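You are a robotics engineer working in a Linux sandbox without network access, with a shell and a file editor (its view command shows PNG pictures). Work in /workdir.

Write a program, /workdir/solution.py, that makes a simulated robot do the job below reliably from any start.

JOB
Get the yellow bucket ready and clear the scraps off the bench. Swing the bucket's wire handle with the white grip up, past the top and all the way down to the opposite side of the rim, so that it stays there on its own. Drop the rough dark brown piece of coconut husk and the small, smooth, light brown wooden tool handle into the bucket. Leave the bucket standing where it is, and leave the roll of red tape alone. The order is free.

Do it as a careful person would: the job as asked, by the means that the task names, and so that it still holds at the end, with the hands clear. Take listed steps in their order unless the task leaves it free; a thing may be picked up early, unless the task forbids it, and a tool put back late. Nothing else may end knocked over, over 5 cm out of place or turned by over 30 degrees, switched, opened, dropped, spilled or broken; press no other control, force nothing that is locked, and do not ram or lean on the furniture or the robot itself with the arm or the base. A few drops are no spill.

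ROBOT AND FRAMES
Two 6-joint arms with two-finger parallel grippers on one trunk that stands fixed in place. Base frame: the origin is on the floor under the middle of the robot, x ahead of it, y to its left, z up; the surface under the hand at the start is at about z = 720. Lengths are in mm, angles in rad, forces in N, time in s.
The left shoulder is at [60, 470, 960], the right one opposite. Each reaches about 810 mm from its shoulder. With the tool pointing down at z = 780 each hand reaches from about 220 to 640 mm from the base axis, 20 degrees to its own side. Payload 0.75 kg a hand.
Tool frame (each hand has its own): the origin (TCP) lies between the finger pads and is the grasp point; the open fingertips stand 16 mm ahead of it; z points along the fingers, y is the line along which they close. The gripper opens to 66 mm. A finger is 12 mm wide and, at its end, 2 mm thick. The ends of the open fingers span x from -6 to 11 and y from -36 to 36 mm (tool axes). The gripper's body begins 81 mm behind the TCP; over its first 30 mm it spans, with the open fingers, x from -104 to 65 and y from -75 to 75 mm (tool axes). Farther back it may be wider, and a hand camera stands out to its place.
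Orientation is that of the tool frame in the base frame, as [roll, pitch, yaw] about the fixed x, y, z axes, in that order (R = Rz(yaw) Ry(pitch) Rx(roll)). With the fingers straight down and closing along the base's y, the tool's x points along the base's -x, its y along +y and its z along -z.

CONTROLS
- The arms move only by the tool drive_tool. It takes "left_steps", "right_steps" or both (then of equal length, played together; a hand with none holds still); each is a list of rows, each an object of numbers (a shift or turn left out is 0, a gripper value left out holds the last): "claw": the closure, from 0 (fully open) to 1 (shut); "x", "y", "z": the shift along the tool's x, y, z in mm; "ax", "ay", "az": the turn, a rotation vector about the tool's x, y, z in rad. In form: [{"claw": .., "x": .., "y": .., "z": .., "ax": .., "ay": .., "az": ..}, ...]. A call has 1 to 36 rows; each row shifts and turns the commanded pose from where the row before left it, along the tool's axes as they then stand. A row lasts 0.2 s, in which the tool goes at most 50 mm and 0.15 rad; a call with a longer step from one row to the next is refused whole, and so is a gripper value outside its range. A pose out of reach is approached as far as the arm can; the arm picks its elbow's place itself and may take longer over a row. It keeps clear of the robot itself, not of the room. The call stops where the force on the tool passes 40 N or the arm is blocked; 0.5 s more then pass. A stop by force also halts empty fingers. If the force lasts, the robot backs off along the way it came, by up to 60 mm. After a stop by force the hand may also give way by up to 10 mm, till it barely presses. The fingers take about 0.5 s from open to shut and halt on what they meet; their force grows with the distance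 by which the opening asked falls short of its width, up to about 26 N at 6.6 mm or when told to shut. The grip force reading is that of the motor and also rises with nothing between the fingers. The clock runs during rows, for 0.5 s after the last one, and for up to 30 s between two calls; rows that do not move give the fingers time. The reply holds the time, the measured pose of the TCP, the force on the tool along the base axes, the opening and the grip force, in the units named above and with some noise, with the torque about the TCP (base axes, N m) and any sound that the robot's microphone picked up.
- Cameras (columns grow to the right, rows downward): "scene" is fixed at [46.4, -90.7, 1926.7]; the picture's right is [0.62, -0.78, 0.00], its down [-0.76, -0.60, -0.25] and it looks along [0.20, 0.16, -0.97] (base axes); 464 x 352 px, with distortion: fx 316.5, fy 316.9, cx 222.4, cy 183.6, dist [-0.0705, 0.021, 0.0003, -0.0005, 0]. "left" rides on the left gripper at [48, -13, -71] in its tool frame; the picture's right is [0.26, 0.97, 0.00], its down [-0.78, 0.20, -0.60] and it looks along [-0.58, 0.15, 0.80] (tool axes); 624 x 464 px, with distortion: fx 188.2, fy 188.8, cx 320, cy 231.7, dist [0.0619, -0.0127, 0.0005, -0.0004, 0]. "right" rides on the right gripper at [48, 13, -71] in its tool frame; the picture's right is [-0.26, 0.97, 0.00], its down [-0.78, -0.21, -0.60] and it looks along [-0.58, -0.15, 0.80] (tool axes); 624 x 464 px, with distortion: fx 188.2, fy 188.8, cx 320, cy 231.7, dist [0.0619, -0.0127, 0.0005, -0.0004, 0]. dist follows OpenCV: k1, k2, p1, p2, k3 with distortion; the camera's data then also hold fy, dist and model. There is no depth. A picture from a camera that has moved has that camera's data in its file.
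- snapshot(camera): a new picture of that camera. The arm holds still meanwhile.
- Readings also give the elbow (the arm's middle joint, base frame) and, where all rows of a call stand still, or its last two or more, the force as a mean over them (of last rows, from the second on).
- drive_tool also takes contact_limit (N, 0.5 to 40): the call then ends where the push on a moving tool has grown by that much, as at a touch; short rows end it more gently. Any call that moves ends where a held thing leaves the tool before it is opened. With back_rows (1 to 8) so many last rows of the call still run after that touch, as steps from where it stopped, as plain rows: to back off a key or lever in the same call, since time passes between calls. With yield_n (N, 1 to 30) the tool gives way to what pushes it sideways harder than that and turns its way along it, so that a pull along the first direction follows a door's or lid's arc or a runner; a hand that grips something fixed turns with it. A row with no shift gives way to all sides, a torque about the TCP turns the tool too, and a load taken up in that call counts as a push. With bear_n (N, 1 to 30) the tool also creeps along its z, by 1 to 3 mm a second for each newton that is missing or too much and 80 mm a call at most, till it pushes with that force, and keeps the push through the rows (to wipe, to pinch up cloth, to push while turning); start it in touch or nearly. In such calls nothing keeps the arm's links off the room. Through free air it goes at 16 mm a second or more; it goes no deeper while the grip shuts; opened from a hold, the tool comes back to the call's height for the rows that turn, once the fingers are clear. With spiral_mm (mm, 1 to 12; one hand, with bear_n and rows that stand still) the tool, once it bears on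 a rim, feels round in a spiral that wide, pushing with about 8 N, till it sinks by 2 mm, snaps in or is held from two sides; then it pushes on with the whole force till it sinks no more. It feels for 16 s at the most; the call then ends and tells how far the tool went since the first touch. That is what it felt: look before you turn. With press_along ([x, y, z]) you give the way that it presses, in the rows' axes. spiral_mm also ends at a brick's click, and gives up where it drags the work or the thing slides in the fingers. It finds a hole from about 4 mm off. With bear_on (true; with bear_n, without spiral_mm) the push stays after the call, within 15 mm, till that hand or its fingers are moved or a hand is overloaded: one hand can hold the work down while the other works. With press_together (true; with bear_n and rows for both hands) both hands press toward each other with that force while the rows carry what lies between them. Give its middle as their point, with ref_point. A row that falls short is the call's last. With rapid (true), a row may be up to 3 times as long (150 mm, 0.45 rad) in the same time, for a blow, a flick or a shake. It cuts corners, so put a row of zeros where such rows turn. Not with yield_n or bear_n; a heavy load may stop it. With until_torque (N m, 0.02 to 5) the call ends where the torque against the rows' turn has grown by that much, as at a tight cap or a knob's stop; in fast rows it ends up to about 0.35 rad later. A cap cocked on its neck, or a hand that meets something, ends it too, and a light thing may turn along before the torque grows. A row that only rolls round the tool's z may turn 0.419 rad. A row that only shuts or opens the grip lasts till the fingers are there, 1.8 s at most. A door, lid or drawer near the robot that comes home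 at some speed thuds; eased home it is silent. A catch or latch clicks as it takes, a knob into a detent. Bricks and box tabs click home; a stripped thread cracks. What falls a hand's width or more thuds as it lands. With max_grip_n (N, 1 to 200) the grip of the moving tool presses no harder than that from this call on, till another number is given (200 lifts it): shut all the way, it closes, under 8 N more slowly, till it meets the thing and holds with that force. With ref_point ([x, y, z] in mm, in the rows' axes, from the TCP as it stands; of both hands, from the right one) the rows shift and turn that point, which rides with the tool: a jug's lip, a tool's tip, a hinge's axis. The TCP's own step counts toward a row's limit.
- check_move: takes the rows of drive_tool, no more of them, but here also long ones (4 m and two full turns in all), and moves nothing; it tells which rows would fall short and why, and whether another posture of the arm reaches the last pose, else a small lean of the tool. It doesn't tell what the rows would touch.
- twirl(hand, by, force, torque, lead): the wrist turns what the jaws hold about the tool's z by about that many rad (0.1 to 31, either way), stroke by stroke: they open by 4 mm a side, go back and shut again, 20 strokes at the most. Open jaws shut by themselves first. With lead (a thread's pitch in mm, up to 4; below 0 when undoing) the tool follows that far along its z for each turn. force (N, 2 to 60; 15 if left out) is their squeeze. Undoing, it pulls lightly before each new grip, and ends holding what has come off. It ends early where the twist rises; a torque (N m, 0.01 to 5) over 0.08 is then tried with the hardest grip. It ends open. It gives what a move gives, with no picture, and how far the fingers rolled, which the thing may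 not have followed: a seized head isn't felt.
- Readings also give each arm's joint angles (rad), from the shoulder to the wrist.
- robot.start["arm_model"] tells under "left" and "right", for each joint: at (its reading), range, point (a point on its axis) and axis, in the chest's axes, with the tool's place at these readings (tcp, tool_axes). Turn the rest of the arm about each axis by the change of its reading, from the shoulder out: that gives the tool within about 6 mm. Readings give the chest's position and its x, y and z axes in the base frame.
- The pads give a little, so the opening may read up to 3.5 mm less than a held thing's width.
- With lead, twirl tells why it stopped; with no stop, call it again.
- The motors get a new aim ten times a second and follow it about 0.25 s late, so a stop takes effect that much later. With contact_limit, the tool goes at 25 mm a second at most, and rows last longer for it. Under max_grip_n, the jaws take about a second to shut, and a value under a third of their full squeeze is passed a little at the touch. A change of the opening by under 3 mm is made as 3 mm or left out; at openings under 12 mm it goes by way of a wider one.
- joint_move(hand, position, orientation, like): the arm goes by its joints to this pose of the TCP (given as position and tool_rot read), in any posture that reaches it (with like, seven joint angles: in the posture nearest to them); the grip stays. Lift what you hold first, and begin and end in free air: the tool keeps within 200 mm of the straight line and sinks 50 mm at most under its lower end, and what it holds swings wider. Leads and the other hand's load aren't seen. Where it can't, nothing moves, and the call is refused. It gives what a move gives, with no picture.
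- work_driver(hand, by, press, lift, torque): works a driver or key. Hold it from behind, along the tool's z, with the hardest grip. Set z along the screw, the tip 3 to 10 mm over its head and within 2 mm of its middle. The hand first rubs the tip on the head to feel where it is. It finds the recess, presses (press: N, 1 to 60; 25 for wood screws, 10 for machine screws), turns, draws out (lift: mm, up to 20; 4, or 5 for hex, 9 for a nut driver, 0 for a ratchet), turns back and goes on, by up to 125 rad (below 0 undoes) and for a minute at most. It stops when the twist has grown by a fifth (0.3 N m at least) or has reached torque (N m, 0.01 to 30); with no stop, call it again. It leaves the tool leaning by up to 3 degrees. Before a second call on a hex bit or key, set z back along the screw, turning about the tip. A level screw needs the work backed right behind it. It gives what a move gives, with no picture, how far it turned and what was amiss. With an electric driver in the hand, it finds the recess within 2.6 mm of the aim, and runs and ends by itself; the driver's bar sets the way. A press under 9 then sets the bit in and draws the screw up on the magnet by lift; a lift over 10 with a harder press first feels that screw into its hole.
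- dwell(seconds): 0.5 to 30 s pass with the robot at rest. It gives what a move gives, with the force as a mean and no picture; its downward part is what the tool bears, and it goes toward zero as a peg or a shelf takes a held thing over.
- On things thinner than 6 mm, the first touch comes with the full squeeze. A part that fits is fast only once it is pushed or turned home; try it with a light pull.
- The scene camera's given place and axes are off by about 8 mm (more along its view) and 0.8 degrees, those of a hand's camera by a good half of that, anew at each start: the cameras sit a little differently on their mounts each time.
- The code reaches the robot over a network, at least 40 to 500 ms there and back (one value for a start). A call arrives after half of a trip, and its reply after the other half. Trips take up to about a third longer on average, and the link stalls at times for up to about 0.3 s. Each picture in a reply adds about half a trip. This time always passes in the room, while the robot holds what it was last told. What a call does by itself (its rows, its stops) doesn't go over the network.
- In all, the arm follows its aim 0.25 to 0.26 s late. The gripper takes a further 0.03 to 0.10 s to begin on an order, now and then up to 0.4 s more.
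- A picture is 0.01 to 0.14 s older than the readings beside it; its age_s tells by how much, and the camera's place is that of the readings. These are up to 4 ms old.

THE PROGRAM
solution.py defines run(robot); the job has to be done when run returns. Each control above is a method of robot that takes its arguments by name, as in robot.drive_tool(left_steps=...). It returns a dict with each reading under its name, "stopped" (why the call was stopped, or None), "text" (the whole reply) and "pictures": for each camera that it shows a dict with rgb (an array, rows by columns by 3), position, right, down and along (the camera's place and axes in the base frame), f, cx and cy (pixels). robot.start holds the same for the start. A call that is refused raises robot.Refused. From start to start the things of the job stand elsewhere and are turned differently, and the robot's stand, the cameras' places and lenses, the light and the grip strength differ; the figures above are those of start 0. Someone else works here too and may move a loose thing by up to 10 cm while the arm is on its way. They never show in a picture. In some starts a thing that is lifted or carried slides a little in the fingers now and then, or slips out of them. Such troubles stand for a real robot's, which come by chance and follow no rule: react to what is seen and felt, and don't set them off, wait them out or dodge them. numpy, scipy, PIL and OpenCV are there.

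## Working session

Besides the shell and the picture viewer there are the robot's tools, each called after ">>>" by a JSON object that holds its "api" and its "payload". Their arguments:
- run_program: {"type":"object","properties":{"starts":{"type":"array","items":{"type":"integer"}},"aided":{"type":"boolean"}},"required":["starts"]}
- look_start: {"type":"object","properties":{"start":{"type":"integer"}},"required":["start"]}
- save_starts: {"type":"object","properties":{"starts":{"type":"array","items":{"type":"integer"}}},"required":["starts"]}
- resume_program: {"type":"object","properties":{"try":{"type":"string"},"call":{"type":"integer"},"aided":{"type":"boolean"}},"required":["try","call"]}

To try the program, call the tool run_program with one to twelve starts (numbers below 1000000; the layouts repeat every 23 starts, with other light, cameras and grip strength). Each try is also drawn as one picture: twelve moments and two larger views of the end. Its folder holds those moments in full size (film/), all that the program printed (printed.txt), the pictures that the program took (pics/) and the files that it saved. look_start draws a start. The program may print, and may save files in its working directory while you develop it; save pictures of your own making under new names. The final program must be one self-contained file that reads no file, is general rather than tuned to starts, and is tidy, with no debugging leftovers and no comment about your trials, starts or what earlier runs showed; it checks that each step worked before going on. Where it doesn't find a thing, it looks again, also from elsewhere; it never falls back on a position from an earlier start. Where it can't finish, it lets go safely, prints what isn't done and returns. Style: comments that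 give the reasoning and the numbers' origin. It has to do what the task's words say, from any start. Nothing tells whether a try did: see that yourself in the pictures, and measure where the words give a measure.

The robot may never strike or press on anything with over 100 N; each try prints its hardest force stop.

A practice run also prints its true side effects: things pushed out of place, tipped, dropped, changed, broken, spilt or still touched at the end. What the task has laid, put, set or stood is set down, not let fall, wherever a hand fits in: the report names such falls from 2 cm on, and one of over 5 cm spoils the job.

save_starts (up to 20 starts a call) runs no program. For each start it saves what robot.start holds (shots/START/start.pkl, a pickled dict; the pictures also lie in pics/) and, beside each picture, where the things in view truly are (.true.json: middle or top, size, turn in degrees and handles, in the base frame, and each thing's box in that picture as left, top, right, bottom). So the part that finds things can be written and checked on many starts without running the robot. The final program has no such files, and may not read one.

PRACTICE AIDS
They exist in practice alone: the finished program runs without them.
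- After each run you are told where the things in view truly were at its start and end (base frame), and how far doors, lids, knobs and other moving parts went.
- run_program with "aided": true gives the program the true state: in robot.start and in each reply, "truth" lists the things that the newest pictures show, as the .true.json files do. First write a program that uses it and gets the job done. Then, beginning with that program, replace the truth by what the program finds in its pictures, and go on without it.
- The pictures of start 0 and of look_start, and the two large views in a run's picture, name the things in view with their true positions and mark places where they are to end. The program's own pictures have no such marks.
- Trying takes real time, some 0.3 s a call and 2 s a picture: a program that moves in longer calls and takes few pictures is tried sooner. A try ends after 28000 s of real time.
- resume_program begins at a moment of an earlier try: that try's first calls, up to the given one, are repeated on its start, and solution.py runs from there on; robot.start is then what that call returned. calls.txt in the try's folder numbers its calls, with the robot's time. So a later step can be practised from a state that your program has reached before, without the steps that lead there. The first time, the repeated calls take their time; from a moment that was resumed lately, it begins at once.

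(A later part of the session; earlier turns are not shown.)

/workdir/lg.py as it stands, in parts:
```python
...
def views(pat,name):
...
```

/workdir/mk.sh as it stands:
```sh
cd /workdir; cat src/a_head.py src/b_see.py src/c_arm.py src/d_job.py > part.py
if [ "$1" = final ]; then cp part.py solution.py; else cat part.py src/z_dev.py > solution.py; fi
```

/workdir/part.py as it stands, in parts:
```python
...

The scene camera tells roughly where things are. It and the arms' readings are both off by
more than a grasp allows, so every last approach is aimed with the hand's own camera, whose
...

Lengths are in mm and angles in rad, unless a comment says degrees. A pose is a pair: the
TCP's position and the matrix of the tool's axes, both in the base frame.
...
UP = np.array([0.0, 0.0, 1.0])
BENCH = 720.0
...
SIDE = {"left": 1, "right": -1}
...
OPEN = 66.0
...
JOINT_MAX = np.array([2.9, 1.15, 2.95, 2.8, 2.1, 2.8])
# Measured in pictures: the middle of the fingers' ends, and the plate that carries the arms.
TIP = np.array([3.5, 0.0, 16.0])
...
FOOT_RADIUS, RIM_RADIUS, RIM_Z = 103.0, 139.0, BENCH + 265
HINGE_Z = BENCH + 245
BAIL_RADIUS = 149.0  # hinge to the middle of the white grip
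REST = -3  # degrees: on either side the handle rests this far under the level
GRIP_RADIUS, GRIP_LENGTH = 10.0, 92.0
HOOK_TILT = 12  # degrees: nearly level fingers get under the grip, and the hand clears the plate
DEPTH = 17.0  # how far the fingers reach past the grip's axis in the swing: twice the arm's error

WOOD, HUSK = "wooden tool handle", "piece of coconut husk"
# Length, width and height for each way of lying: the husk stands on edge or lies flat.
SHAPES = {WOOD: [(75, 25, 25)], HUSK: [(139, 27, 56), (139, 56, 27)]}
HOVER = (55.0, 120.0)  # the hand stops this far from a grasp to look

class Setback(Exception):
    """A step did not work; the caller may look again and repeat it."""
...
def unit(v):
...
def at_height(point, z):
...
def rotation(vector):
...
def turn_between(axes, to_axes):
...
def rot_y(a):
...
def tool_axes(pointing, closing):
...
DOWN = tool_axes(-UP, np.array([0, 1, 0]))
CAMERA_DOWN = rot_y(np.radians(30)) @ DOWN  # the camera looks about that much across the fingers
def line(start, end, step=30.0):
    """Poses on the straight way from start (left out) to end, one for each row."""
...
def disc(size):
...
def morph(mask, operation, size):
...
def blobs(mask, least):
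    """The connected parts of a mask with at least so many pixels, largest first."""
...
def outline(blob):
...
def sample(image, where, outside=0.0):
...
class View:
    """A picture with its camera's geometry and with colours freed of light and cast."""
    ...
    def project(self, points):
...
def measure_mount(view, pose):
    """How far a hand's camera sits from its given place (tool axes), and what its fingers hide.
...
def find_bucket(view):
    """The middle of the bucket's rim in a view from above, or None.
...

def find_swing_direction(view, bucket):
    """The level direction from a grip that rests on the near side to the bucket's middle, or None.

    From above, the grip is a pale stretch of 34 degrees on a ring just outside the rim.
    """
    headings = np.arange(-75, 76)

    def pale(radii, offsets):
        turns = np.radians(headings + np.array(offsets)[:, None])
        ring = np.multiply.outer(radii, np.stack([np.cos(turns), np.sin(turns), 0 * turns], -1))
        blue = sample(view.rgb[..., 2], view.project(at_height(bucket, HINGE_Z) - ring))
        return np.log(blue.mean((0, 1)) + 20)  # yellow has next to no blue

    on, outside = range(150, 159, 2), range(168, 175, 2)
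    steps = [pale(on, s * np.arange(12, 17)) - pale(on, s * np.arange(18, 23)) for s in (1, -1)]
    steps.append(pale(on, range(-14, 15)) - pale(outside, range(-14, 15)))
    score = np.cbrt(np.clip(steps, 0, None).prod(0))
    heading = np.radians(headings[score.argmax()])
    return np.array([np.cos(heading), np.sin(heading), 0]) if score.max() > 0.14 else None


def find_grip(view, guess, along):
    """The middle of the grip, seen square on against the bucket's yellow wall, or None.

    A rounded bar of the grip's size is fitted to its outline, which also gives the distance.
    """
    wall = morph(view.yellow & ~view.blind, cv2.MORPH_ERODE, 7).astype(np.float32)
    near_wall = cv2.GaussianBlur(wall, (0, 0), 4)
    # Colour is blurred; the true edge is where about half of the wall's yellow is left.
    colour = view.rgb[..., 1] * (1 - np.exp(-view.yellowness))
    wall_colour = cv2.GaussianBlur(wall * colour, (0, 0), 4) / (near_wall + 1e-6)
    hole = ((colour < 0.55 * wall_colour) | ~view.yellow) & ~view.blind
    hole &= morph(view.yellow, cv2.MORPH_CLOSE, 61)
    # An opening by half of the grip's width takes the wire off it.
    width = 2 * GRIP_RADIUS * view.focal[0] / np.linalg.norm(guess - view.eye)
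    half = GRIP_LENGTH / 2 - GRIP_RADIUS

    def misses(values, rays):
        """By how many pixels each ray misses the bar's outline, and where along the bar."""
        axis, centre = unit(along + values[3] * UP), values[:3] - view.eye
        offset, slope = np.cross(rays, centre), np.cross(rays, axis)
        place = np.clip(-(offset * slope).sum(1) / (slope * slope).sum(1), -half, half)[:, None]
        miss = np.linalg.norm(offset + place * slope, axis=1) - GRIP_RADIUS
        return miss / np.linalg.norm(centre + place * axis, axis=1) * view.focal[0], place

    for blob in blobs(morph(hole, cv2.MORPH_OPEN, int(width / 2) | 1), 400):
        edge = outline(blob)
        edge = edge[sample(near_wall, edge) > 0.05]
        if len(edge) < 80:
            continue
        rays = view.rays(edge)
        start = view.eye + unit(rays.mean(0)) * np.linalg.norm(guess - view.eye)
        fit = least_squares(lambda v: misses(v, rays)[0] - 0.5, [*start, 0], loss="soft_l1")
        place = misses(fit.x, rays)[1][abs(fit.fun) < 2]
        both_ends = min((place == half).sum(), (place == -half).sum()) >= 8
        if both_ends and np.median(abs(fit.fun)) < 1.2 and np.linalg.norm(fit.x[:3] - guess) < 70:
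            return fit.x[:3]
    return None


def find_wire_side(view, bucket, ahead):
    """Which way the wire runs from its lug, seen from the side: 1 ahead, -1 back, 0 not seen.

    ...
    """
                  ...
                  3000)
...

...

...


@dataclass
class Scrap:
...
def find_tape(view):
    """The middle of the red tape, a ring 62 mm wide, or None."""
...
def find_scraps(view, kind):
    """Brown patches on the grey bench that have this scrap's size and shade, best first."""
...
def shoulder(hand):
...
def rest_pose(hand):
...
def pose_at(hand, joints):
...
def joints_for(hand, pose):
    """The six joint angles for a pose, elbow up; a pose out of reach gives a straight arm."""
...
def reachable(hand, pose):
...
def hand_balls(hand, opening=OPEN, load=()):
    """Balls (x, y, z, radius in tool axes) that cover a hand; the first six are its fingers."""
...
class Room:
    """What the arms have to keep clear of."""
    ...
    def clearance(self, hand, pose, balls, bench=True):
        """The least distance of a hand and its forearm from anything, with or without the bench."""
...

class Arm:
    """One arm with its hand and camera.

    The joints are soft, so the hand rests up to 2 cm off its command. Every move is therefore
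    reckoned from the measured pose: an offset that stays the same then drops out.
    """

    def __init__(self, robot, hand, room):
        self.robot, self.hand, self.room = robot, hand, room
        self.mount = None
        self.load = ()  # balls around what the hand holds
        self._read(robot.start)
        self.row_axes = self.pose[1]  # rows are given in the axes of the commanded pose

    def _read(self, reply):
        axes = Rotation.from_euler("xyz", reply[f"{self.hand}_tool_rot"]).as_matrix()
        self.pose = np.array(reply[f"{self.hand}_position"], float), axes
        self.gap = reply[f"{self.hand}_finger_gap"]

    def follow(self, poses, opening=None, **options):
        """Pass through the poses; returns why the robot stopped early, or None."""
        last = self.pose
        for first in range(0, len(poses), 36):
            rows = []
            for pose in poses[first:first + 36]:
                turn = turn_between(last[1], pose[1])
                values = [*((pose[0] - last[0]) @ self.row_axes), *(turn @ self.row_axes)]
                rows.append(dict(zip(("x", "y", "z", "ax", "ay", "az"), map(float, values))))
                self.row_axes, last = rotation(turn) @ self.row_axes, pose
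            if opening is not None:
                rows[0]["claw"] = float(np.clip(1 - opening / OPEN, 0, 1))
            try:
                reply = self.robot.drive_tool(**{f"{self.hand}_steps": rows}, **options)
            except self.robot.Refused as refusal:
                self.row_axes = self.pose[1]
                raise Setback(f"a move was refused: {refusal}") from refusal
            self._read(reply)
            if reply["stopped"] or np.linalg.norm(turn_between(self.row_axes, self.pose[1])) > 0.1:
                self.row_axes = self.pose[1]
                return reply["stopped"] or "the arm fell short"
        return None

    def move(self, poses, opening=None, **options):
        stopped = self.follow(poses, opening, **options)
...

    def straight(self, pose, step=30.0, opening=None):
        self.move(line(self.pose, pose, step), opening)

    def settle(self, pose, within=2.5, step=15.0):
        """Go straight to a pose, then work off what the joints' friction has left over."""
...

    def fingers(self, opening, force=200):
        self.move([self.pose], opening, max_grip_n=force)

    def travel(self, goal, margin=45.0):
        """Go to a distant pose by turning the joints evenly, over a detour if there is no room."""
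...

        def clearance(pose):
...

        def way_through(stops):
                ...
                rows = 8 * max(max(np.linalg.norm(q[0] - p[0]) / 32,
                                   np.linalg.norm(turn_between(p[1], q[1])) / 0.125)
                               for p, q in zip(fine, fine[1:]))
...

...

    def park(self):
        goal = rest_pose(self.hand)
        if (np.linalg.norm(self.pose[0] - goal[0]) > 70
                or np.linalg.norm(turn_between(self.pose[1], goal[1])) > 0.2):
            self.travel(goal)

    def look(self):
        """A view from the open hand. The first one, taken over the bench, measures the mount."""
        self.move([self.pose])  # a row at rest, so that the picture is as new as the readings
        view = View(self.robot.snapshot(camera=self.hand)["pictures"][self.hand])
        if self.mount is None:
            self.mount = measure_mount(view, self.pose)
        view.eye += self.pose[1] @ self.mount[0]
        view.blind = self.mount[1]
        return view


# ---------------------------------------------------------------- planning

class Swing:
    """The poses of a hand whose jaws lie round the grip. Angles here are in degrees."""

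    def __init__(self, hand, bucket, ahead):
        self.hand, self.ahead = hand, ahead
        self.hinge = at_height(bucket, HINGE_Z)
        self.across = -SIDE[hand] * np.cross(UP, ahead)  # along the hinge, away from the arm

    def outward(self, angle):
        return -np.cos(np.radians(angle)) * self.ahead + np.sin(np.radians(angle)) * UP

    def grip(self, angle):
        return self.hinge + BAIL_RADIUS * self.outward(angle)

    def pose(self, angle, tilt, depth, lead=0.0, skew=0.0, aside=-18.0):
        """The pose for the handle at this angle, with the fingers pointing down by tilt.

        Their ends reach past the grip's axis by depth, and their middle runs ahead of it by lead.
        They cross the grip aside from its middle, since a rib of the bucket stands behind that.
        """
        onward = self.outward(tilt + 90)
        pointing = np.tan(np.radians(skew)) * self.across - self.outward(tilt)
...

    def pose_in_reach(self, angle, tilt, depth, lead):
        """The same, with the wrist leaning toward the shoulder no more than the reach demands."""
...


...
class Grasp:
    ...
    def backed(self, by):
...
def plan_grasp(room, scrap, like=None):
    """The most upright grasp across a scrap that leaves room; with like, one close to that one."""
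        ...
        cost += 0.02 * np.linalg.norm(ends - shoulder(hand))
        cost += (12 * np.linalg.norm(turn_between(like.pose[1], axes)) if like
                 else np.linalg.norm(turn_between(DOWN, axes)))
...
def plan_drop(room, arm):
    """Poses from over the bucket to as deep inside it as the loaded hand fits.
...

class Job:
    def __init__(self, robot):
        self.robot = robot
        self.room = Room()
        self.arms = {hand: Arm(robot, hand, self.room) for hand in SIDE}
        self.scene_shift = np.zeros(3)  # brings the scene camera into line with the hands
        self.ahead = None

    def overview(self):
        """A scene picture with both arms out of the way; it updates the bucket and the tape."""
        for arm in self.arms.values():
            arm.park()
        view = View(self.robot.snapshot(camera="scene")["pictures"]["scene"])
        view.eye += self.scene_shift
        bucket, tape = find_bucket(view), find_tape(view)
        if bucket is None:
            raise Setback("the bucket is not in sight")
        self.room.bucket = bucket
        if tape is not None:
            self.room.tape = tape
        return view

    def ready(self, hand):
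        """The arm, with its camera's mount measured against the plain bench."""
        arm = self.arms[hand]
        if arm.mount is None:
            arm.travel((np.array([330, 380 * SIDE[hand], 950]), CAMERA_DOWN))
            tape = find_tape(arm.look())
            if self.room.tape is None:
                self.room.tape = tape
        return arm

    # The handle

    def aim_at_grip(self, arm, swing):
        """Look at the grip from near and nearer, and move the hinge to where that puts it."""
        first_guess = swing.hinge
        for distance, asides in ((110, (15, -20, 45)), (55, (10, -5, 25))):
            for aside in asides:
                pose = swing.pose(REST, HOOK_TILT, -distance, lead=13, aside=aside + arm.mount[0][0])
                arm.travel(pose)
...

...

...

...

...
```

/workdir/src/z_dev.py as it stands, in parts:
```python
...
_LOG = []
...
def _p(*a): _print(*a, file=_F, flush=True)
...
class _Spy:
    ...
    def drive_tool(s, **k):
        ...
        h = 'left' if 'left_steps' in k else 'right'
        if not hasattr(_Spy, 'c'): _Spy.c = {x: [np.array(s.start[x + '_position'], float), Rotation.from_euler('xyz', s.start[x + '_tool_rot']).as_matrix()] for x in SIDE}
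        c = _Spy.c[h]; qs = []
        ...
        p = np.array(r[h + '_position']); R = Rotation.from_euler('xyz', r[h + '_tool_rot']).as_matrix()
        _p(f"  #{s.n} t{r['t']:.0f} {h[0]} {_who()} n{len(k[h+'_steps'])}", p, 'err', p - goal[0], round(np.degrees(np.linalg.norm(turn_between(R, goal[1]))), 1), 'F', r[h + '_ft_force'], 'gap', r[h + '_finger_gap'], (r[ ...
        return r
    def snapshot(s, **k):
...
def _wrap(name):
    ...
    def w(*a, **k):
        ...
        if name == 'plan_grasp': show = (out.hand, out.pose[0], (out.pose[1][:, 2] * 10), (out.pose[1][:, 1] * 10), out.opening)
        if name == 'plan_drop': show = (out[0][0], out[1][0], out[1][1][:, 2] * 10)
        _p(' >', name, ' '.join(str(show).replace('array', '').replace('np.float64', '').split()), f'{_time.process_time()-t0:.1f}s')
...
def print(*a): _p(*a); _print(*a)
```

```bash
cd /workdir && cp -r src src_v1 && python - <<'E'
def cut(s,a,b,new):
    i=s.index(a); j=s.index(b,i) if b else len(s); return s[:i]+new+s[j:]
s=open('src/a_head.py').read()
s=cut(s,'The scene camera tells','Lengths are in','''The scene camera tells roughly where things are. It and the arms' readings are both off by more
than a grasp allows, so each hand first looks at the bucket from several sides, and the joints'
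offsets are fitted to its outline. Every last approach is then aimed with the hand's own camera.
The handle is swung in loose jaws, since a firm hold would drag the light bucket about.

''')
s=s.replace("# Measured in pictures: the middle of the fingers' ends",'''# How far each joint trails its command when it turns backward and forward: three quarters of
# what the readings show, so that making up for it never overshoots.
LAG = np.radians([[-0.2, -1.8, -0.4, -0.2, -0.4, -0.15], [0.2, 0.0, 0.4, 0.2, 0.15, 0.15]])
# Measured in pictures: the middle of the fingers' ends''')
s=cut(s,'DEPTH = 17.0','\nWOOD, HUSK','PLAY = 9.0  # between the grip and each finger in the swing: more than the hand strays\n')
open('src/a_head.py','w').write(s)

s=open('src/b_see.py').read()
s=s.replace('def find_swing_direction','''def outline_rays(view):
    """Rays through the bucket's outline, where neither fingers nor the picture's edge cut it."""
    yellow = morph(morph(view.yellow & ~view.blind, cv2.MORPH_OPEN, 5), cv2.MORPH_CLOSE, 11)
    parts = blobs(yellow, 2000)
    edge = outline(parts[0])[::4] if parts else np.zeros((0, 2), int)
    free = np.zeros_like(yellow)
    free[3:-60, 3:-3] = True  # the hand's body fills the lowest rows
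    free &= ~morph(view.blind, cv2.MORPH_DILATE, 15)
    return view.rays(edge[free[edge[:, 1], edge[:, 0]]])


def outline_misses(eye, rays, bucket):
    """The angle by which each ray passes outside the bucket, which is a cone with a lip."""
    turns = np.radians(np.arange(0, 360, 6))
    circle = np.c_[np.cos(turns), np.sin(turns), 0 * turns]
    misses = []
    for rings in (((FOOT_RADIUS, BENCH + 3), (RIM_RADIUS - 6, RIM_Z)),
                  ((RIM_RADIUS + 1, RIM_Z - 11), (RIM_RADIUS - 1, RIM_Z))):
        points = unit(np.vstack([at_height(bucket, z) + r * circle for r, z in rings]) - eye)
        facing = points @ tool_axes(points.mean(0), points[0])
        flat = np.float32(facing[:, :2] / np.maximum(facing[:, 2:], 0.01))
        hull = points[cv2.convexHull(flat, returnPoints=False)[:, 0]]
        misses.append((rays @ unit(np.cross(np.roll(hull, -1, 0), hull)).T).max(1))
    return np.min(misses, 0)


def find_swing_direction''')
s=cut(s,"    wall = morph(view.yellow & ~view.blind, cv2.MORPH_ERODE, 7)","    half = GRIP_LENGTH",'''    # White has much blue; the wall and the shadow under the lip have next to none. The edge lies
    # about halfway between the most and the least blue around it.
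    blue = view.rgb[..., 2]
    most, least = cv2.dilate(blue, disc(7)), cv2.erode(blue, disc(11))
    bar = (view.yellowness < 0.6) & (blue > 30) & ~view.blind
    bar &= (blue > 0.4 * most + 0.6 * least) | ~morph(view.yellow | ~bar, cv2.MORPH_DILATE, 5)
    bar &= morph(view.yellow, cv2.MORPH_CLOSE, 61)
    near_wall = morph(morph(view.yellow & ~view.blind, cv2.MORPH_OPEN, 5), cv2.MORPH_DILATE, 19)
    width = 2 * GRIP_RADIUS * view.focal[0] / np.linalg.norm(guess - view.eye)
''')
s=s.replace('''    for blob in blobs(morph(hole, cv2.MORPH_OPEN, int(width / 2) | 1), 400):''','''    # An opening by over half of the grip's width takes the wire off it.
    for blob in blobs(morph(bar, cv2.MORPH_OPEN, int(0.6 * width) | 1), 400):''').replace("sample(near_wall, edge) > 0.05","sample(near_wall, edge) > 0.5").replace("misses(v, rays)[0] - 0.5","misses(v, rays)[0]").replace("np.median(abs(fit.fun)) < 1.2","np.median(abs(fit.fun)) < 1.5")
s=cut(s,'def find_wire_side','@dataclass','''def sees_wire_down(view, bucket, side):
    """Whether a view of a lug shows the wire running from it, under the lip, toward that side.

    A handle 10 degrees short of its rest would have most of this stretch over the band searched.
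    """
    wall = cv2.morphologyEx(view.yellowness, cv2.MORPH_CLOSE, disc(11))
    wire = (view.yellowness < 0.55 * wall) & (wall > 0.35) & ~view.blind
    lug = np.cross(UP, side) * np.sign(np.cross(UP, side) @ (view.eye - bucket))
    turns = np.radians(np.arange(16, 46, 2))[:, None]
    path = at_height(bucket, HINGE_Z) + BAIL_RADIUS * (np.cos(turns) * lug + np.sin(turns) * side)
    band = path + np.arange(-16, 7, 2)[:, None, None] * UP
    return sample(wire, view.project(band)).max(0).mean() > 0.6


def sees_inside(view, bucket, kind):
    """Whether a view from over the bucket shows this scrap on its floor."""
    cells = np.stack(np.meshgrid(*[np.arange(-120, 121, 2.0)] * 2, [0]), -1)[:, :, 0]
    where = view.project(at_height(bucket, BENCH + 20) + cells)
    floor = (np.linalg.norm(cells, axis=2) < 115) & (sample(view.blind, where, outside=1) < 0.3)
    if not floor.any():
        return False
    light, yellowness, redness = (sample(m, where) for m in
                                  (view.light, view.yellowness, view.redness))
    # Both scraps are far less yellow than the floor, and the husk is far darker too.
    hue = yellowness - redness
    brown = floor & (hue < 0.45 * np.percentile(hue[floor], 70))
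    dark = light < np.percentile(light[floor], 70) - 0.75
    if kind == HUSK:
        return bool(blobs(morph(brown & dark, cv2.MORPH_OPEN, 5), 450))
    return bool(blobs(morph(brown & ~dark, cv2.MORPH_OPEN, 7), 100))


''')
open('src/b_see.py','w').write(s)

s=open('src/c_arm.py').read()
s=cut(s,'class Arm:','    def move(self','''class Arm:
    """One arm with its hand and camera.

    The joints are soft and stick, so the hand rests up to 2 cm off its command. Every move is
    therefore reckoned from the measured pose: an offset that stays the same then drops out.
    """

    def __init__(self, robot, hand, room):
        self.robot, self.hand, self.room = robot, hand, room
        self.offsets = np.zeros(6)  # the true joint angles less the read ones
        self.lag = np.zeros(6)  # the commanded joint angles less the read ones
        self.mount_shift = self.blind = None
        self.load = ()  # balls around what the hand holds
        self._read(robot.start)
        self.row_axes = self.reading[1]  # rows are given in the axes of the commanded pose

    def _read(self, reply):
        axes = Rotation.from_euler("xyz", reply[f"{self.hand}_tool_rot"]).as_matrix()
        self.reading = np.array(reply[f"{self.hand}_position"], float), axes
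        self.joints = joints_for(self.hand, self.reading)
        self.gap = reply[f"{self.hand}_finger_gap"]

    @property
    def pose(self):
        return pose_at(self.hand, self.joints + self.offsets)

    def move(self, poses, opening=None, **options):
        """Pass through the poses, leading each joint by the lag for the way that it turns."""
        rows, joints, lag, axes = [], self.joints, self.lag, self.row_axes
        last = pose_at(self.hand, joints + lag)
        for pose in poses:
            wanted = joints_for(self.hand, pose) - self.offsets
            joints, lag = wanted, np.clip(lag + 5 * (wanted - joints), *LAG)
            for aim in line(last, pose_at(self.hand, joints + lag), 45):
                turn = turn_between(last[1], aim[1])
                values = [*((aim[0] - last[0]) @ axes), *(turn @ axes)]
                rows.append(dict(zip(("x", "y", "z", "ax", "ay", "az"), map(float, values))))
                axes, last = rotation(turn) @ axes, aim
        if opening is not None:
            rows[0]["claw"] = float(1 - opening / OPEN)
        for first in range(0, len(rows), 36):
            steps = {f"{self.hand}_steps": rows[first:first + 36]}
            try:
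                reply = self.robot.drive_tool(**steps, **options)
            except self.robot.Refused as refusal:
                self.row_axes = self.reading[1]
                raise Setback(f"a move was refused: {refusal}") from refusal
            self._read(reply)
            if reply["stopped"]:
                break
        if reply["stopped"] or np.linalg.norm(turn_between(axes, self.reading[1])) > 0.17:
            self.row_axes, self.lag = self.reading[1], np.zeros(6)
            raise Setback(reply["stopped"] or f"the {self.hand} arm fell short")
        self.row_axes, self.lag = axes, np.clip(joints + lag - self.joints, *LAG)

@@@''')
s=cut(s,'@@@','    def straight','')
s=cut(s,'    def settle','    def fingers','''    def settle(self, pose, within=3.0, step=15.0):
        """Go straight to a pose, then work off what the joints' friction has left over."""
        for _ in range(4):
            self.straight(pose, step)
            if self.distance_to(pose) < within:
                return
        if self.distance_to(pose) > within + 6:
            raise Setback(f"the {self.hand} hand doesn't get to its place")

    def distance_to(self, pose):
        return np.linalg.norm(self.pose[0] - pose[0])

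''')
s=s.replace('''    def travel(''','''    def release(self):
        self.load = ()
        if self.gap < OPEN - 3:
            self.fingers(OPEN)

    def holds(self):
        """Whether the shut fingers are kept apart; neither scrap is under 20 mm thick."""
        return bool(self.load) and self.gap > 10

    def travel(''')
s=s.replace("/ 0.125)","/ 0.11)")
s=cut(s,'    def park',None,'''    def park(self):
        goal = rest_pose(self.hand)
        if self.distance_to(goal) > 70 or np.linalg.norm(turn_between(self.pose[1], goal[1])) > 0.2:
            self.travel(goal)

    def look(self):
        """A view from the open hand. The first one, taken over the bench, measures the mount."""
        self.move([self.pose])  # a row at rest, so that the picture is as new as the readings
        view = View(self.robot.snapshot(camera=self.hand)["pictures"][self.hand])
        if self.blind is None:
            self.mount_shift, self.blind = measure_mount(view, self.reading)
        position, axes = self.pose
        eye = (view.eye - self.reading[0]) @ self.reading[1] + self.mount_shift
        view.eye, view.axes = position + axes @ eye, view.axes @ self.reading[1] @ axes.T
        view.blind = self.blind
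        return view

    def look_from(self, pose):
        self.travel(pose)
        return self.look()


def fit_offsets(sightings, guess):
    """Both arms' joint offsets and the bucket's place, such that all its outlines agree.

    A sighting is a hand, its joint angles, and its camera's place and outline rays in tool axes.
    """
    def unpack(values):
        offsets = dict(zip(SIDE, np.radians(values[:12]).reshape(2, 6)))
        return offsets, guess + at_height(values[12:], 0)

    def misses(values):
        offsets, bucket = unpack(values)
        for hand, joints, eye, rays in sightings:
            position, axes = pose_at(hand, joints + offsets[hand])
            yield np.degrees(outline_misses(position + axes @ eye, rays @ axes.T, bucket))

    # The long links are off by about a degree, the wrists by three, the scene camera by 15 mm.
    usual = np.array(2 * [1, 1, 1, 3, 3, 3] + [15, 15])

    def errors(values, scale):
        miss = np.concatenate(list(misses(values))) / scale
        return np.r_[np.sign(miss) * np.sqrt(np.log1p(miss**2)) / 3, values / usual]

    values = np.zeros(14)
    for scale in (3, 1, 0.35):  # degrees; a ray that misses by far more is a cable or a highlight
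        values = least_squares(errors, values, args=(scale,), x_scale=usual, max_nfev=25).x
    if np.median(np.concatenate(list(misses(values)))**2) > 0.5**2:
        raise Setback("the hands' views of the bucket don't agree")
    return unpack(values)


''')
open('src/c_arm.py','w').write(s)

s=open('src/d_job.py').read()
s=cut(s,'    def pose_in_reach','@dataclass','''    def way_over(self):
        """The poses from 50 degrees to as far down the other side as the jaws can bear the grip.

        For reach the wrist leans back, and toward its shoulder by no more than keeps the camera
        off the wire. Past the top the grip rests on the front finger; once that pushes nearly
        toward the hinge, it would wedge.
        """
        leans = sorted(product(range(37), range(41)), key=lambda p: p[0]**2 + 3 * p[1]**2)
        way = []
        for angle in range(50, 155, 8):
            tilt = np.interp(angle, [42, 90, 120, 150], [28, 66, 85, 92])
            depth = np.interp(angle, [110, 135], [24, 17])  # less as the rim comes near
            lead = np.interp(angle, [80, 110], [PLAY, -PLAY])
            poses = (self.pose(angle, tilt - less, depth, lead, skew)
                     for skew, less in leans if angle - tilt + less <= 68)
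            pose = next((pose for pose in poses if reachable(self.hand, pose)), None)
            if pose is None and angle < 115:
                raise Setback("the arm can't take the handle past the top")
            if pose is None:
                break
            way.append(pose)
        return way


def pose_beside(hand, bucket, ahead):
    """Where a hand sees the whole bucket, with the lug on its own side square on."""
    across = -SIDE[hand] * np.cross(UP, ahead)
    return (at_height(bucket - 320 * across, RIM_Z + 80),
            tool_axes(across - 0.6 * UP, SIDE[hand] * ahead))


def pose_above(hand, bucket):
    """Where a hand sees the bucket's rim and floor, as upright as its reach allows."""
    away = unit(at_height(bucket - shoulder(hand), 0))
    poses = [(at_height(bucket - 30 * away, RIM_Z + 110),
              tool_axes(lean * away - UP, -SIDE[hand] * away)) for lean in np.arange(0.3, 1.5, 0.1)]
    return next((pose for pose in poses if reachable(hand, pose)), poses[-1])


''')
s=s.replace("cost += (12 * np.linalg.norm","cost += (35 * np.linalg.norm")
s=cut(s,'class Job:',None,'''class Job:
    def __init__(self, robot):
        self.robot = robot
        self.room = Room()
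        self.arms = {hand: Arm(robot, hand, self.room) for hand in SIDE}
        self.scene_shift = np.zeros(3)  # brings the scene camera into line with the hands
        self.ahead = None  # the way that the handle has to swing
        self.lifted = set()  # the scraps that have been in a hand
        self.empty_places = []  # where a close look found no scrap

    def overview(self):
        """A scene picture with both arms out of the way; it updates the bucket and the tape."""
        for arm in self.arms.values():
            arm.park()
        view = View(self.robot.snapshot(camera="scene")["pictures"]["scene"])
        view.eye += self.scene_shift
        bucket = find_bucket(view)
        if bucket is None:
            raise Setback("the bucket is not in sight")
        self.room.bucket = bucket
        self.note_tape(view)
        return view

    def note_tape(self, view):
        tape = find_tape(view)
        if tape is not None:
            self.room.tape = tape

    def nearer_arm(self):
        return self.arms["left" if self.room.bucket[1] > 0 else "right"]

    def calibrate(self):
        """Look at the bucket in postures like those of the job, and fit the joints' offsets."""
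        self.overview()
        bucket, sightings = self.room.bucket, []
        for hand, arm in self.arms.items():
            side = SIDE[hand]
            low = at_height(bucket + [-60, 340 * side, 0], BENCH + 180)
            for pose in ((low + 50 * UP, CAMERA_DOWN),
                         (low, tool_axes([0, -0.6 * side, -1], np.array([side, 0, 0]))),
                         pose_beside(hand, bucket, np.array([1, 0, 0])), pose_above(hand, bucket)):
                view = arm.look_from(pose)
                position, axes = arm.pose
                sightings.append((hand, arm.joints, (view.eye - position) @ axes,
                                  outline_rays(view) @ axes))
                if self.room.tape is None:
                    self.note_tape(view)
            arm.park()
        self.overview()
        if np.linalg.norm(self.room.bucket - bucket) > 6:
            raise Setback("the bucket was moved meanwhile")
        offsets, self.room.bucket = fit_offsets(sightings, bucket)
        self.scene_shift += self.room.bucket - bucket
        for hand, arm in self.arms.items():
            arm.offsets = offsets[hand]

    # The handle

    def swing_handle(self):
        view = self.overview()
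        arm, bucket = self.nearer_arm(), self.room.bucket
        if self.ahead is not None and self.handle_is_over(arm):
            return
        ahead = find_swing_direction(view, bucket)
        if ahead is None:  # the rim may hide the grip from the scene camera
            near = at_height(bucket - [200, 0, 0], RIM_Z + 120), rot_y(-0.45) @ DOWN
            ahead = find_swing_direction(arm.look_from(near), bucket)
        if ahead is None:
            raise Setback("the grip is not in sight")
        self.ahead = ahead
        swing = Swing(arm.hand, bucket, ahead)
        self.aim_at_grip(arm, swing)
        way = swing.way_over()
        try:
            self.hook(arm, swing)
            for pose in way:
                arm.settle(pose, within=5, step=8)
        finally:
            arm.fingers(OPEN)
            position, axes = arm.pose
            arm.straight((position - 50 * axes[:, 2] - 30 * axes[2, 2] * UP, axes), step=15)
        if not self.handle_is_over(arm):
            raise Setback("the handle doesn't lie on the far side")

    def aim_at_grip(self, arm, swing):
        """Look at the grip from near and nearer, and move the hinge to where that puts it."""
        for distance, asides in ((100, (15, -20, 45)), (55, (10, -5, 25))):
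            for aside in np.add(asides, arm.mount_shift[0]):  # both ends have to be in the picture
                pose = swing.pose(REST, HOOK_TILT, -distance, lead=13, aside=aside)
                grip = find_grip(arm.look_from(pose), swing.grip(REST), swing.across)
                if grip is not None:
                    break
            else:
                raise Setback("the hand's camera doesn't find the grip")
            swing.hinge = swing.hinge + grip - swing.grip(REST)

    @staticmethod
    def hook(arm, swing):
        """Lift the grip on the lower finger's end, then close the jaws loosely round it.

        The grip lies right at the bucket's lip, so the finger can go deep only over the rim.
        """
        bearing = OPEN / 2 - GRIP_RADIUS
        arm.settle(swing.pose(REST, HOOK_TILT, -25, lead=bearing - 10))
        arm.settle(swing.pose(REST, HOOK_TILT, 5, lead=bearing - 8), step=6)
        for angle, depth in ((5, 5), (15, 1), (24, 4), (34, 11), (42, 20)):
            arm.settle(swing.pose(angle, max(HOOK_TILT, angle - 14), depth, lead=bearing), step=6)
        arm.fingers(0, force=4)
        if not GRIP_RADIUS < arm.gap < 3 * GRIP_RADIUS:
            raise Setback("the grip is not between the fingers")
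        arm.fingers(2 * (GRIP_RADIUS + PLAY))

    def handle_is_over(self, arm):
        view = arm.look_from(pose_beside(arm.hand, self.room.bucket, self.ahead))
        return sees_wire_down(view, self.room.bucket, self.ahead)

    # The scraps

    def clear(self, kind):
        view = self.overview()
        if kind in self.lifted:  # it may have slipped out over the bucket
            if self.lies_inside(self.nearer_arm(), kind):
                return
            view = self.overview()
        scrap, grasp = self.aim_at_scrap(kind, self.search(kind, view))
        arm = self.arms[grasp.hand]
        try:
            self.take(arm, scrap, grasp)
            self.lifted.add(kind)
            way = plan_drop(self.room, arm)
            arm.travel(way[0])
            arm.settle(way[0], within=6)
        except Setback:
            if arm.holds():  # set it down again rather than let it fall
                arm.travel(grasp.backed(HOVER[1]))
                arm.straight(grasp.backed(3), step=10)
            arm.release()
            if arm.distance_to(grasp.pose) < HOVER[0]:
                arm.straight(grasp.backed(HOVER[1]))
            raise
        self.drop(arm, way)
        # One scrap may cover the other in the bucket; then it must at least be gone from the bench.
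        if not self.lies_inside(arm, kind):
            if any(s.misfit < SURE for v in self.bench_views(self.overview())
                   for s in find_scraps(v, kind)):
                raise Setback("it is still on the bench")

    def bench_views(self, overview):
        """The scene picture, then views from both hands that see round and under the bucket."""
        yield overview
        for x, y, z, lean in ((-20, 270, 1080, 0.0), (-90, 250, 1040, -0.2), (20, 240, 1040, 0.45),
                              (-90, 440, 1080, 0.0)):
            for hand in ("right", "left"):
                pose = (at_height(self.room.bucket + [x, y * SIDE[hand], 0], z),
                        tool_axes([lean, -0.2 * SIDE[hand], -1], DOWN[:, 1]))
                if reachable(hand, pose):
                    view = self.arms[hand].look_from(pose)
                    self.arms[hand].park()
                    self.note_tape(view)
                    yield view

    def search(self, kind, overview):
        """The first sure sight of a scrap, or else the likeliest in all views."""
        def doubt(scrap):
            visits = sum(np.linalg.norm(scrap.centre - place) < 30 for place in self.empty_places)
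            return scrap.misfit + visits

        found = []
        for view in self.bench_views(overview):
            found = sorted(found + find_scraps(view, kind), key=doubt)
            if found and doubt(found[0]) < SURE:
                break
        if not found:
            raise Setback("it is not in sight")
        return found[0]

    def aim_at_scrap(self, kind, scrap):
        """Close in on a scrap, with a new look at each stop, since someone may move it."""
        grasp, height = plan_grasp(self.room, scrap), HOVER[1]
        arm = self.arms[grasp.hand]
        for _ in range(8):
            view = arm.look_from(grasp.backed(height))
            self.note_tape(view)
            near = [s for s in find_scraps(view, kind)
                    if np.linalg.norm(s.centre - scrap.centre) < 150]
            if not near:
                self.empty_places.append(scrap.centre)
                raise Setback("it is not where it was seen")
            scrap = near[0]
            grasp = plan_grasp(self.room, scrap, like=grasp)
            aimed = (arm.distance_to(grasp.backed(height)) < height / 3
                     and np.linalg.norm(turn_between(grasp.pose[1], arm.pose[1])) < 0.25)
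            if aimed and height == HOVER[0]:
                return scrap, grasp
            height = HOVER[0] if aimed else HOVER[1]
        raise Setback("the views of it don't agree")

    @staticmethod
    def take(arm, scrap, grasp):
        length, width, height = scrap.size
        position, axes = grasp.pose
        arm.settle(grasp.backed(HOVER[0] - 8))
        # The arm gives 0.4 N a millimetre, so a finger that lands on something presses lightly.
        # The hand's height tells of that better than the force, which is mostly friction.
        arm.straight(grasp.backed(20), step=6, opening=grasp.opening)
        arm.straight(grasp.backed(6), step=5)
        arm.straight(grasp.pose, step=4)
        if arm.pose[0][2] > position[2] + 10:
            raise Setback("a finger landed on it")
        # In a rolled hand the lower finger rises as it closes; the hand follows it down.
        rise = (grasp.opening - width - 8) / 2 * abs(axes[2, 1] / axes[2, 2])
        if rise > 2:
            arm.fingers(width + 8)
            arm.straight(grasp.backed(-rise), step=4)
        arm.fingers(0)
        arm.load = [(*(scrap.centre + s * scrap.along - position) @ axes, max(width, height) / 2)
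                    for s in np.linspace(-0.35, 0.35, 3) * length]
        if not arm.holds():
            raise Setback("the fingers missed it")
        arm.straight(grasp.backed(HOVER[1]), step=15)
        if not arm.holds():
            raise Setback("it slipped out")

    @staticmethod
    def drop(arm, way):
        passed = way[:1]
        try:
            for pose in way[1:]:
                arm.straight(pose, step=20)
                passed.append(pose)
                if not arm.holds():
                    raise Setback("it slipped out")
        finally:
            arm.release()
            for pose in reversed(passed):
                arm.straight(pose, step=20)

    def lies_inside(self, arm, kind):
        view = arm.look_from(pose_above(arm.hand, self.room.bucket))
        return sees_inside(view, self.room.bucket, kind)

    def withdraw(self):
        for arm in self.arms.values():
            arm.release()
            arm.park()


def attempt(what, tries, step, *arguments):
    """Repeat a step until it works. Each try begins with a new look, so it meets what changed."""
    for _ in range(tries):
        try:
            step(*arguments)
            return True
        except Setback as setback:
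            print(f"Setback in {what}: {setback}")
    return False


def run(robot):
    job = Job(robot)
    # The handle goes first, so that it lies on the far side, out of the way of the loaded hands.
    # The big husk goes in before the wood, which it might otherwise hide.
    steps = [("swinging the handle over", 4, job.swing_handle)]
    steps += [(f"dropping the {kind} into the bucket", 8, job.clear, kind) for kind in (HUSK, WOOD)]
    calibrated = attempt("measuring the arms against the bucket", 3, job.calibrate)
    undone = [step[0] for step in steps if not (calibrated and attempt(*step))]
    if not attempt("withdrawing the hands", 3, job.withdraw):
        undone.append("withdrawing the hands")
    print("Not done: " + "; ".join(undone) if undone else "All done.")
''')
open('src/d_job.py','w').write(s)
s=open('src/a_head.py').read()
s=s.replace("HOVER = (","SURE = 2.5  # a scrap in full view has a misfit under 2, brown clutter one over 3\nHOVER = (")
open('src/a_head.py','w').write(s)

s=open('src/z_dev.py').read()
s=cut(s,"        if not hasattr(_Spy, 'c')","        _p(f\"  #{s.n} t","""        loc = _sys._getframe(1).f_locals; goal = loc['poses'][-1]
        p, R = pose_at(h, loc['self'].offsets + joints_for(h, (np.array(r[h + '_position']), Rotation.from_euler('xyz', r[h + '_tool_rot']).as_matrix())))
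""")
s=s.replace("'sees_'","'sees_', 'fit_', 'outline_rays'").replace("        if name == 'plan_drop': show = (out[0][0], out[1][0], out[1][1][:, 2] * 10)","""        if name == 'plan_drop': show = (len(out), out[-1][0])
        if name == 'outline_rays': show = len(out)
        if name == 'find_scraps': show = [(x.centre, round(np.degrees(np.arctan2(x.along[1], x.along[0]))), x.size[1], round(x.misfit, 1), x.whole) for x in out]
        if name == 'fit_offsets':
            show = ([np.degrees(x) for x in out[0].values()], out[1], [round(188 * np.median(abs(outline_misses(p + R @ e, r @ R.T, out[1]))), 1) for h, q, e, r in a[0] if len(r) for p, R in [pose_at(h, q + out[0][h])]]); _LOG.append(['fit', a, out])""")
open('src/z_dev.py','w').write(s)
E
sh mk.sh; python - <<'E'
from lg import *
from part import *
o={}
for d,v,a in views('00[89]_*','find_grip'):
    g=find_grip(v,*a); o.setdefault(d,[]).append(str(g))
for d in o: print(d,*o[d])
for b in [(392,-38),(392,13),(442,-38),(442,63),(442,0),(480,-20)]:
    h='right' if b[1]<0 else 'left'; B=np.array([*b,985.]); sw=Swing(h,B,np.array([1.,0,0]))
    w=sw.way_over(); print(b,50+8*len(w)-8,[int(np.degrees(joints_for(h,p)[1])) for p in w],[int(np.degrees(joints_for(h,p)[2])) for p in w])
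    r=Room(); r.bucket=B
    for h in SIDE:
        side=SIDE[h]; low = at_height(B + [-60, 340 * side, 0], BENCH + 180)
        P=[(low + 50 * UP, CAMERA_DOWN),(low, tool_axes([0, -0.6 * side, -1], np.array([side, 0, 0]))),pose_beside(h, B, np.array([1, 0, 0])), pose_above(h, B),(at_height(B - [200, 0, 0], RIM_Z + 120), rot_y(-0.45) @ DOWN)]
        P+=[(at_height(B + [x, y * side, 0], z),tool_axes([lean, -0.2 * side, -1], DOWN[:, 1])) for x, y, z, lean in ((-20, 270, 1080, 0.0), (-90, 250, 1040, -0.2), (20, 240, 1040, 0.45),(-90, 440, 1080, 0.0))]
        print('  ',h,[(round(r.clearance(h,p,hand_balls(h))) if reachable(h,p) else None) for p in P])
E
```

```text
008_start0 [300.2 -27.1 968. ] [298.6 -27.9 965.3]
008_start13 [290.4 -12.2 980.8] [293.9 -13.4 976.5]
008_start14 [297.8  57.6 960.2] [297.9  57.7 959.8]
008_start15 [239.2 -59.  970.9] [240.7 -54.7 970.7]
008_start2 [248.4  18.1 944.7] [249.7  18.5 946.2] [247.9  18.7 947.6] [249.3  18.5 945.6]
008_start20 [300.7  63.5 961.8] [300.8  62.7 960.2]
008_start21 [249.4 -32.5 958. ] [247.9 -32.6 957.2]
008_start3 [252.1  24.7 938.6] [251.7  24.5 942. ]
008_start4 [310.5  83.4 958. ] [311.8  79.8 958.3]
008_start5 [299.3 -25.4 967.9] [300.2 -27.3 966.3]
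008_start6 [245.6   3.5 955.2] [244.2   5.  955.7]
008_start7 [246.4 -32.  953.8] [246.2 -32.2 954.8] [240.8 -32.4 957.1] [246.3 -32.3 954. ]
009_start10 [244.1   2.7 968.5] [243.6   2.8 967.5]
009_start8 [255.9  31.3 940.9] [258.2  30.4 944.8] [260.6  30.9 945. ] [256.9  30.3 944.9]
009_start9 [265.6  26.1 972.8] [266.3  22.6 969.7]
(392, -38) 154 [13, 14, 16, 20, 25, 31, 31, 31, 32, 33, 35, 37, 39, 42] [84, 77, 70, 60, 49, 38, 38, 38, 38, 38, 38, 38, 38, 38]
   left [111, 118, 174, 103, None, 122, 94, 71, 182]
   right [111, 118, 174, 107, 118, 122, 94, 71, 181]
(392, 13) 146 [18, 19, 22, 26, 31, 31, 32, 32, 33, 35, 36, 38, 40] [77, 70, 61, 51, 39, 37, 37, 38, 38, 37, 38, 37, 38]
   left [111, 118, 174, 107, 118, 122, 94, 71, 180]
   right [111, 118, 174, 105, 118, 122, 94, 71, 180]
(442, -38) 138 [16, 17, 20, 25, 31, 31, 32, 33, 34, 36, 38, 39] [81, 73, 63, 51, 38, 38, 38, 38, 37, 37, 37, 38]
   left [111, 153, 174, 99, None, 122, 94, 71, 225]
   right [111, 153, 174, 107, 118, 122, 94, 71, 218]
(442, 63) 138 [11, 12, 15, 20, 26, 31, 31, 32, 33, 35, 36, 38] [87, 80, 71, 60, 47, 38, 37, 37, 37, 37, 37, 37]
   left [111, 153, 174, 107, 118, 122, 94, 71, 220]
   right [111, 153, 174, 92, None, 122, 94, 71, 231]
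(442, 0) 130 [23, 25, 29, 34, 32, 32, 33, 34, 36, 37, 39] [69, 60, 48, 38, 38, 38, 38, 37, 38, 37, 37]
   left [111, 153, 174, 103, 118, 122, 94, 71, 219]
   right [111, 153, 174, 103, 118, 122, 94, 71, 219]
(480, -20) 122 [22, 24, 29, 33, 33, 33, 34, 35, 37, 38] [71, 62, 49, 38, 38, 38, 38, 37, 37, 38]
   left [111, 153, 174, 95, None, 122, 94, 71, 252]
   right [111, 153, 174, 103, 118, 122, 94, 71, 249]
```

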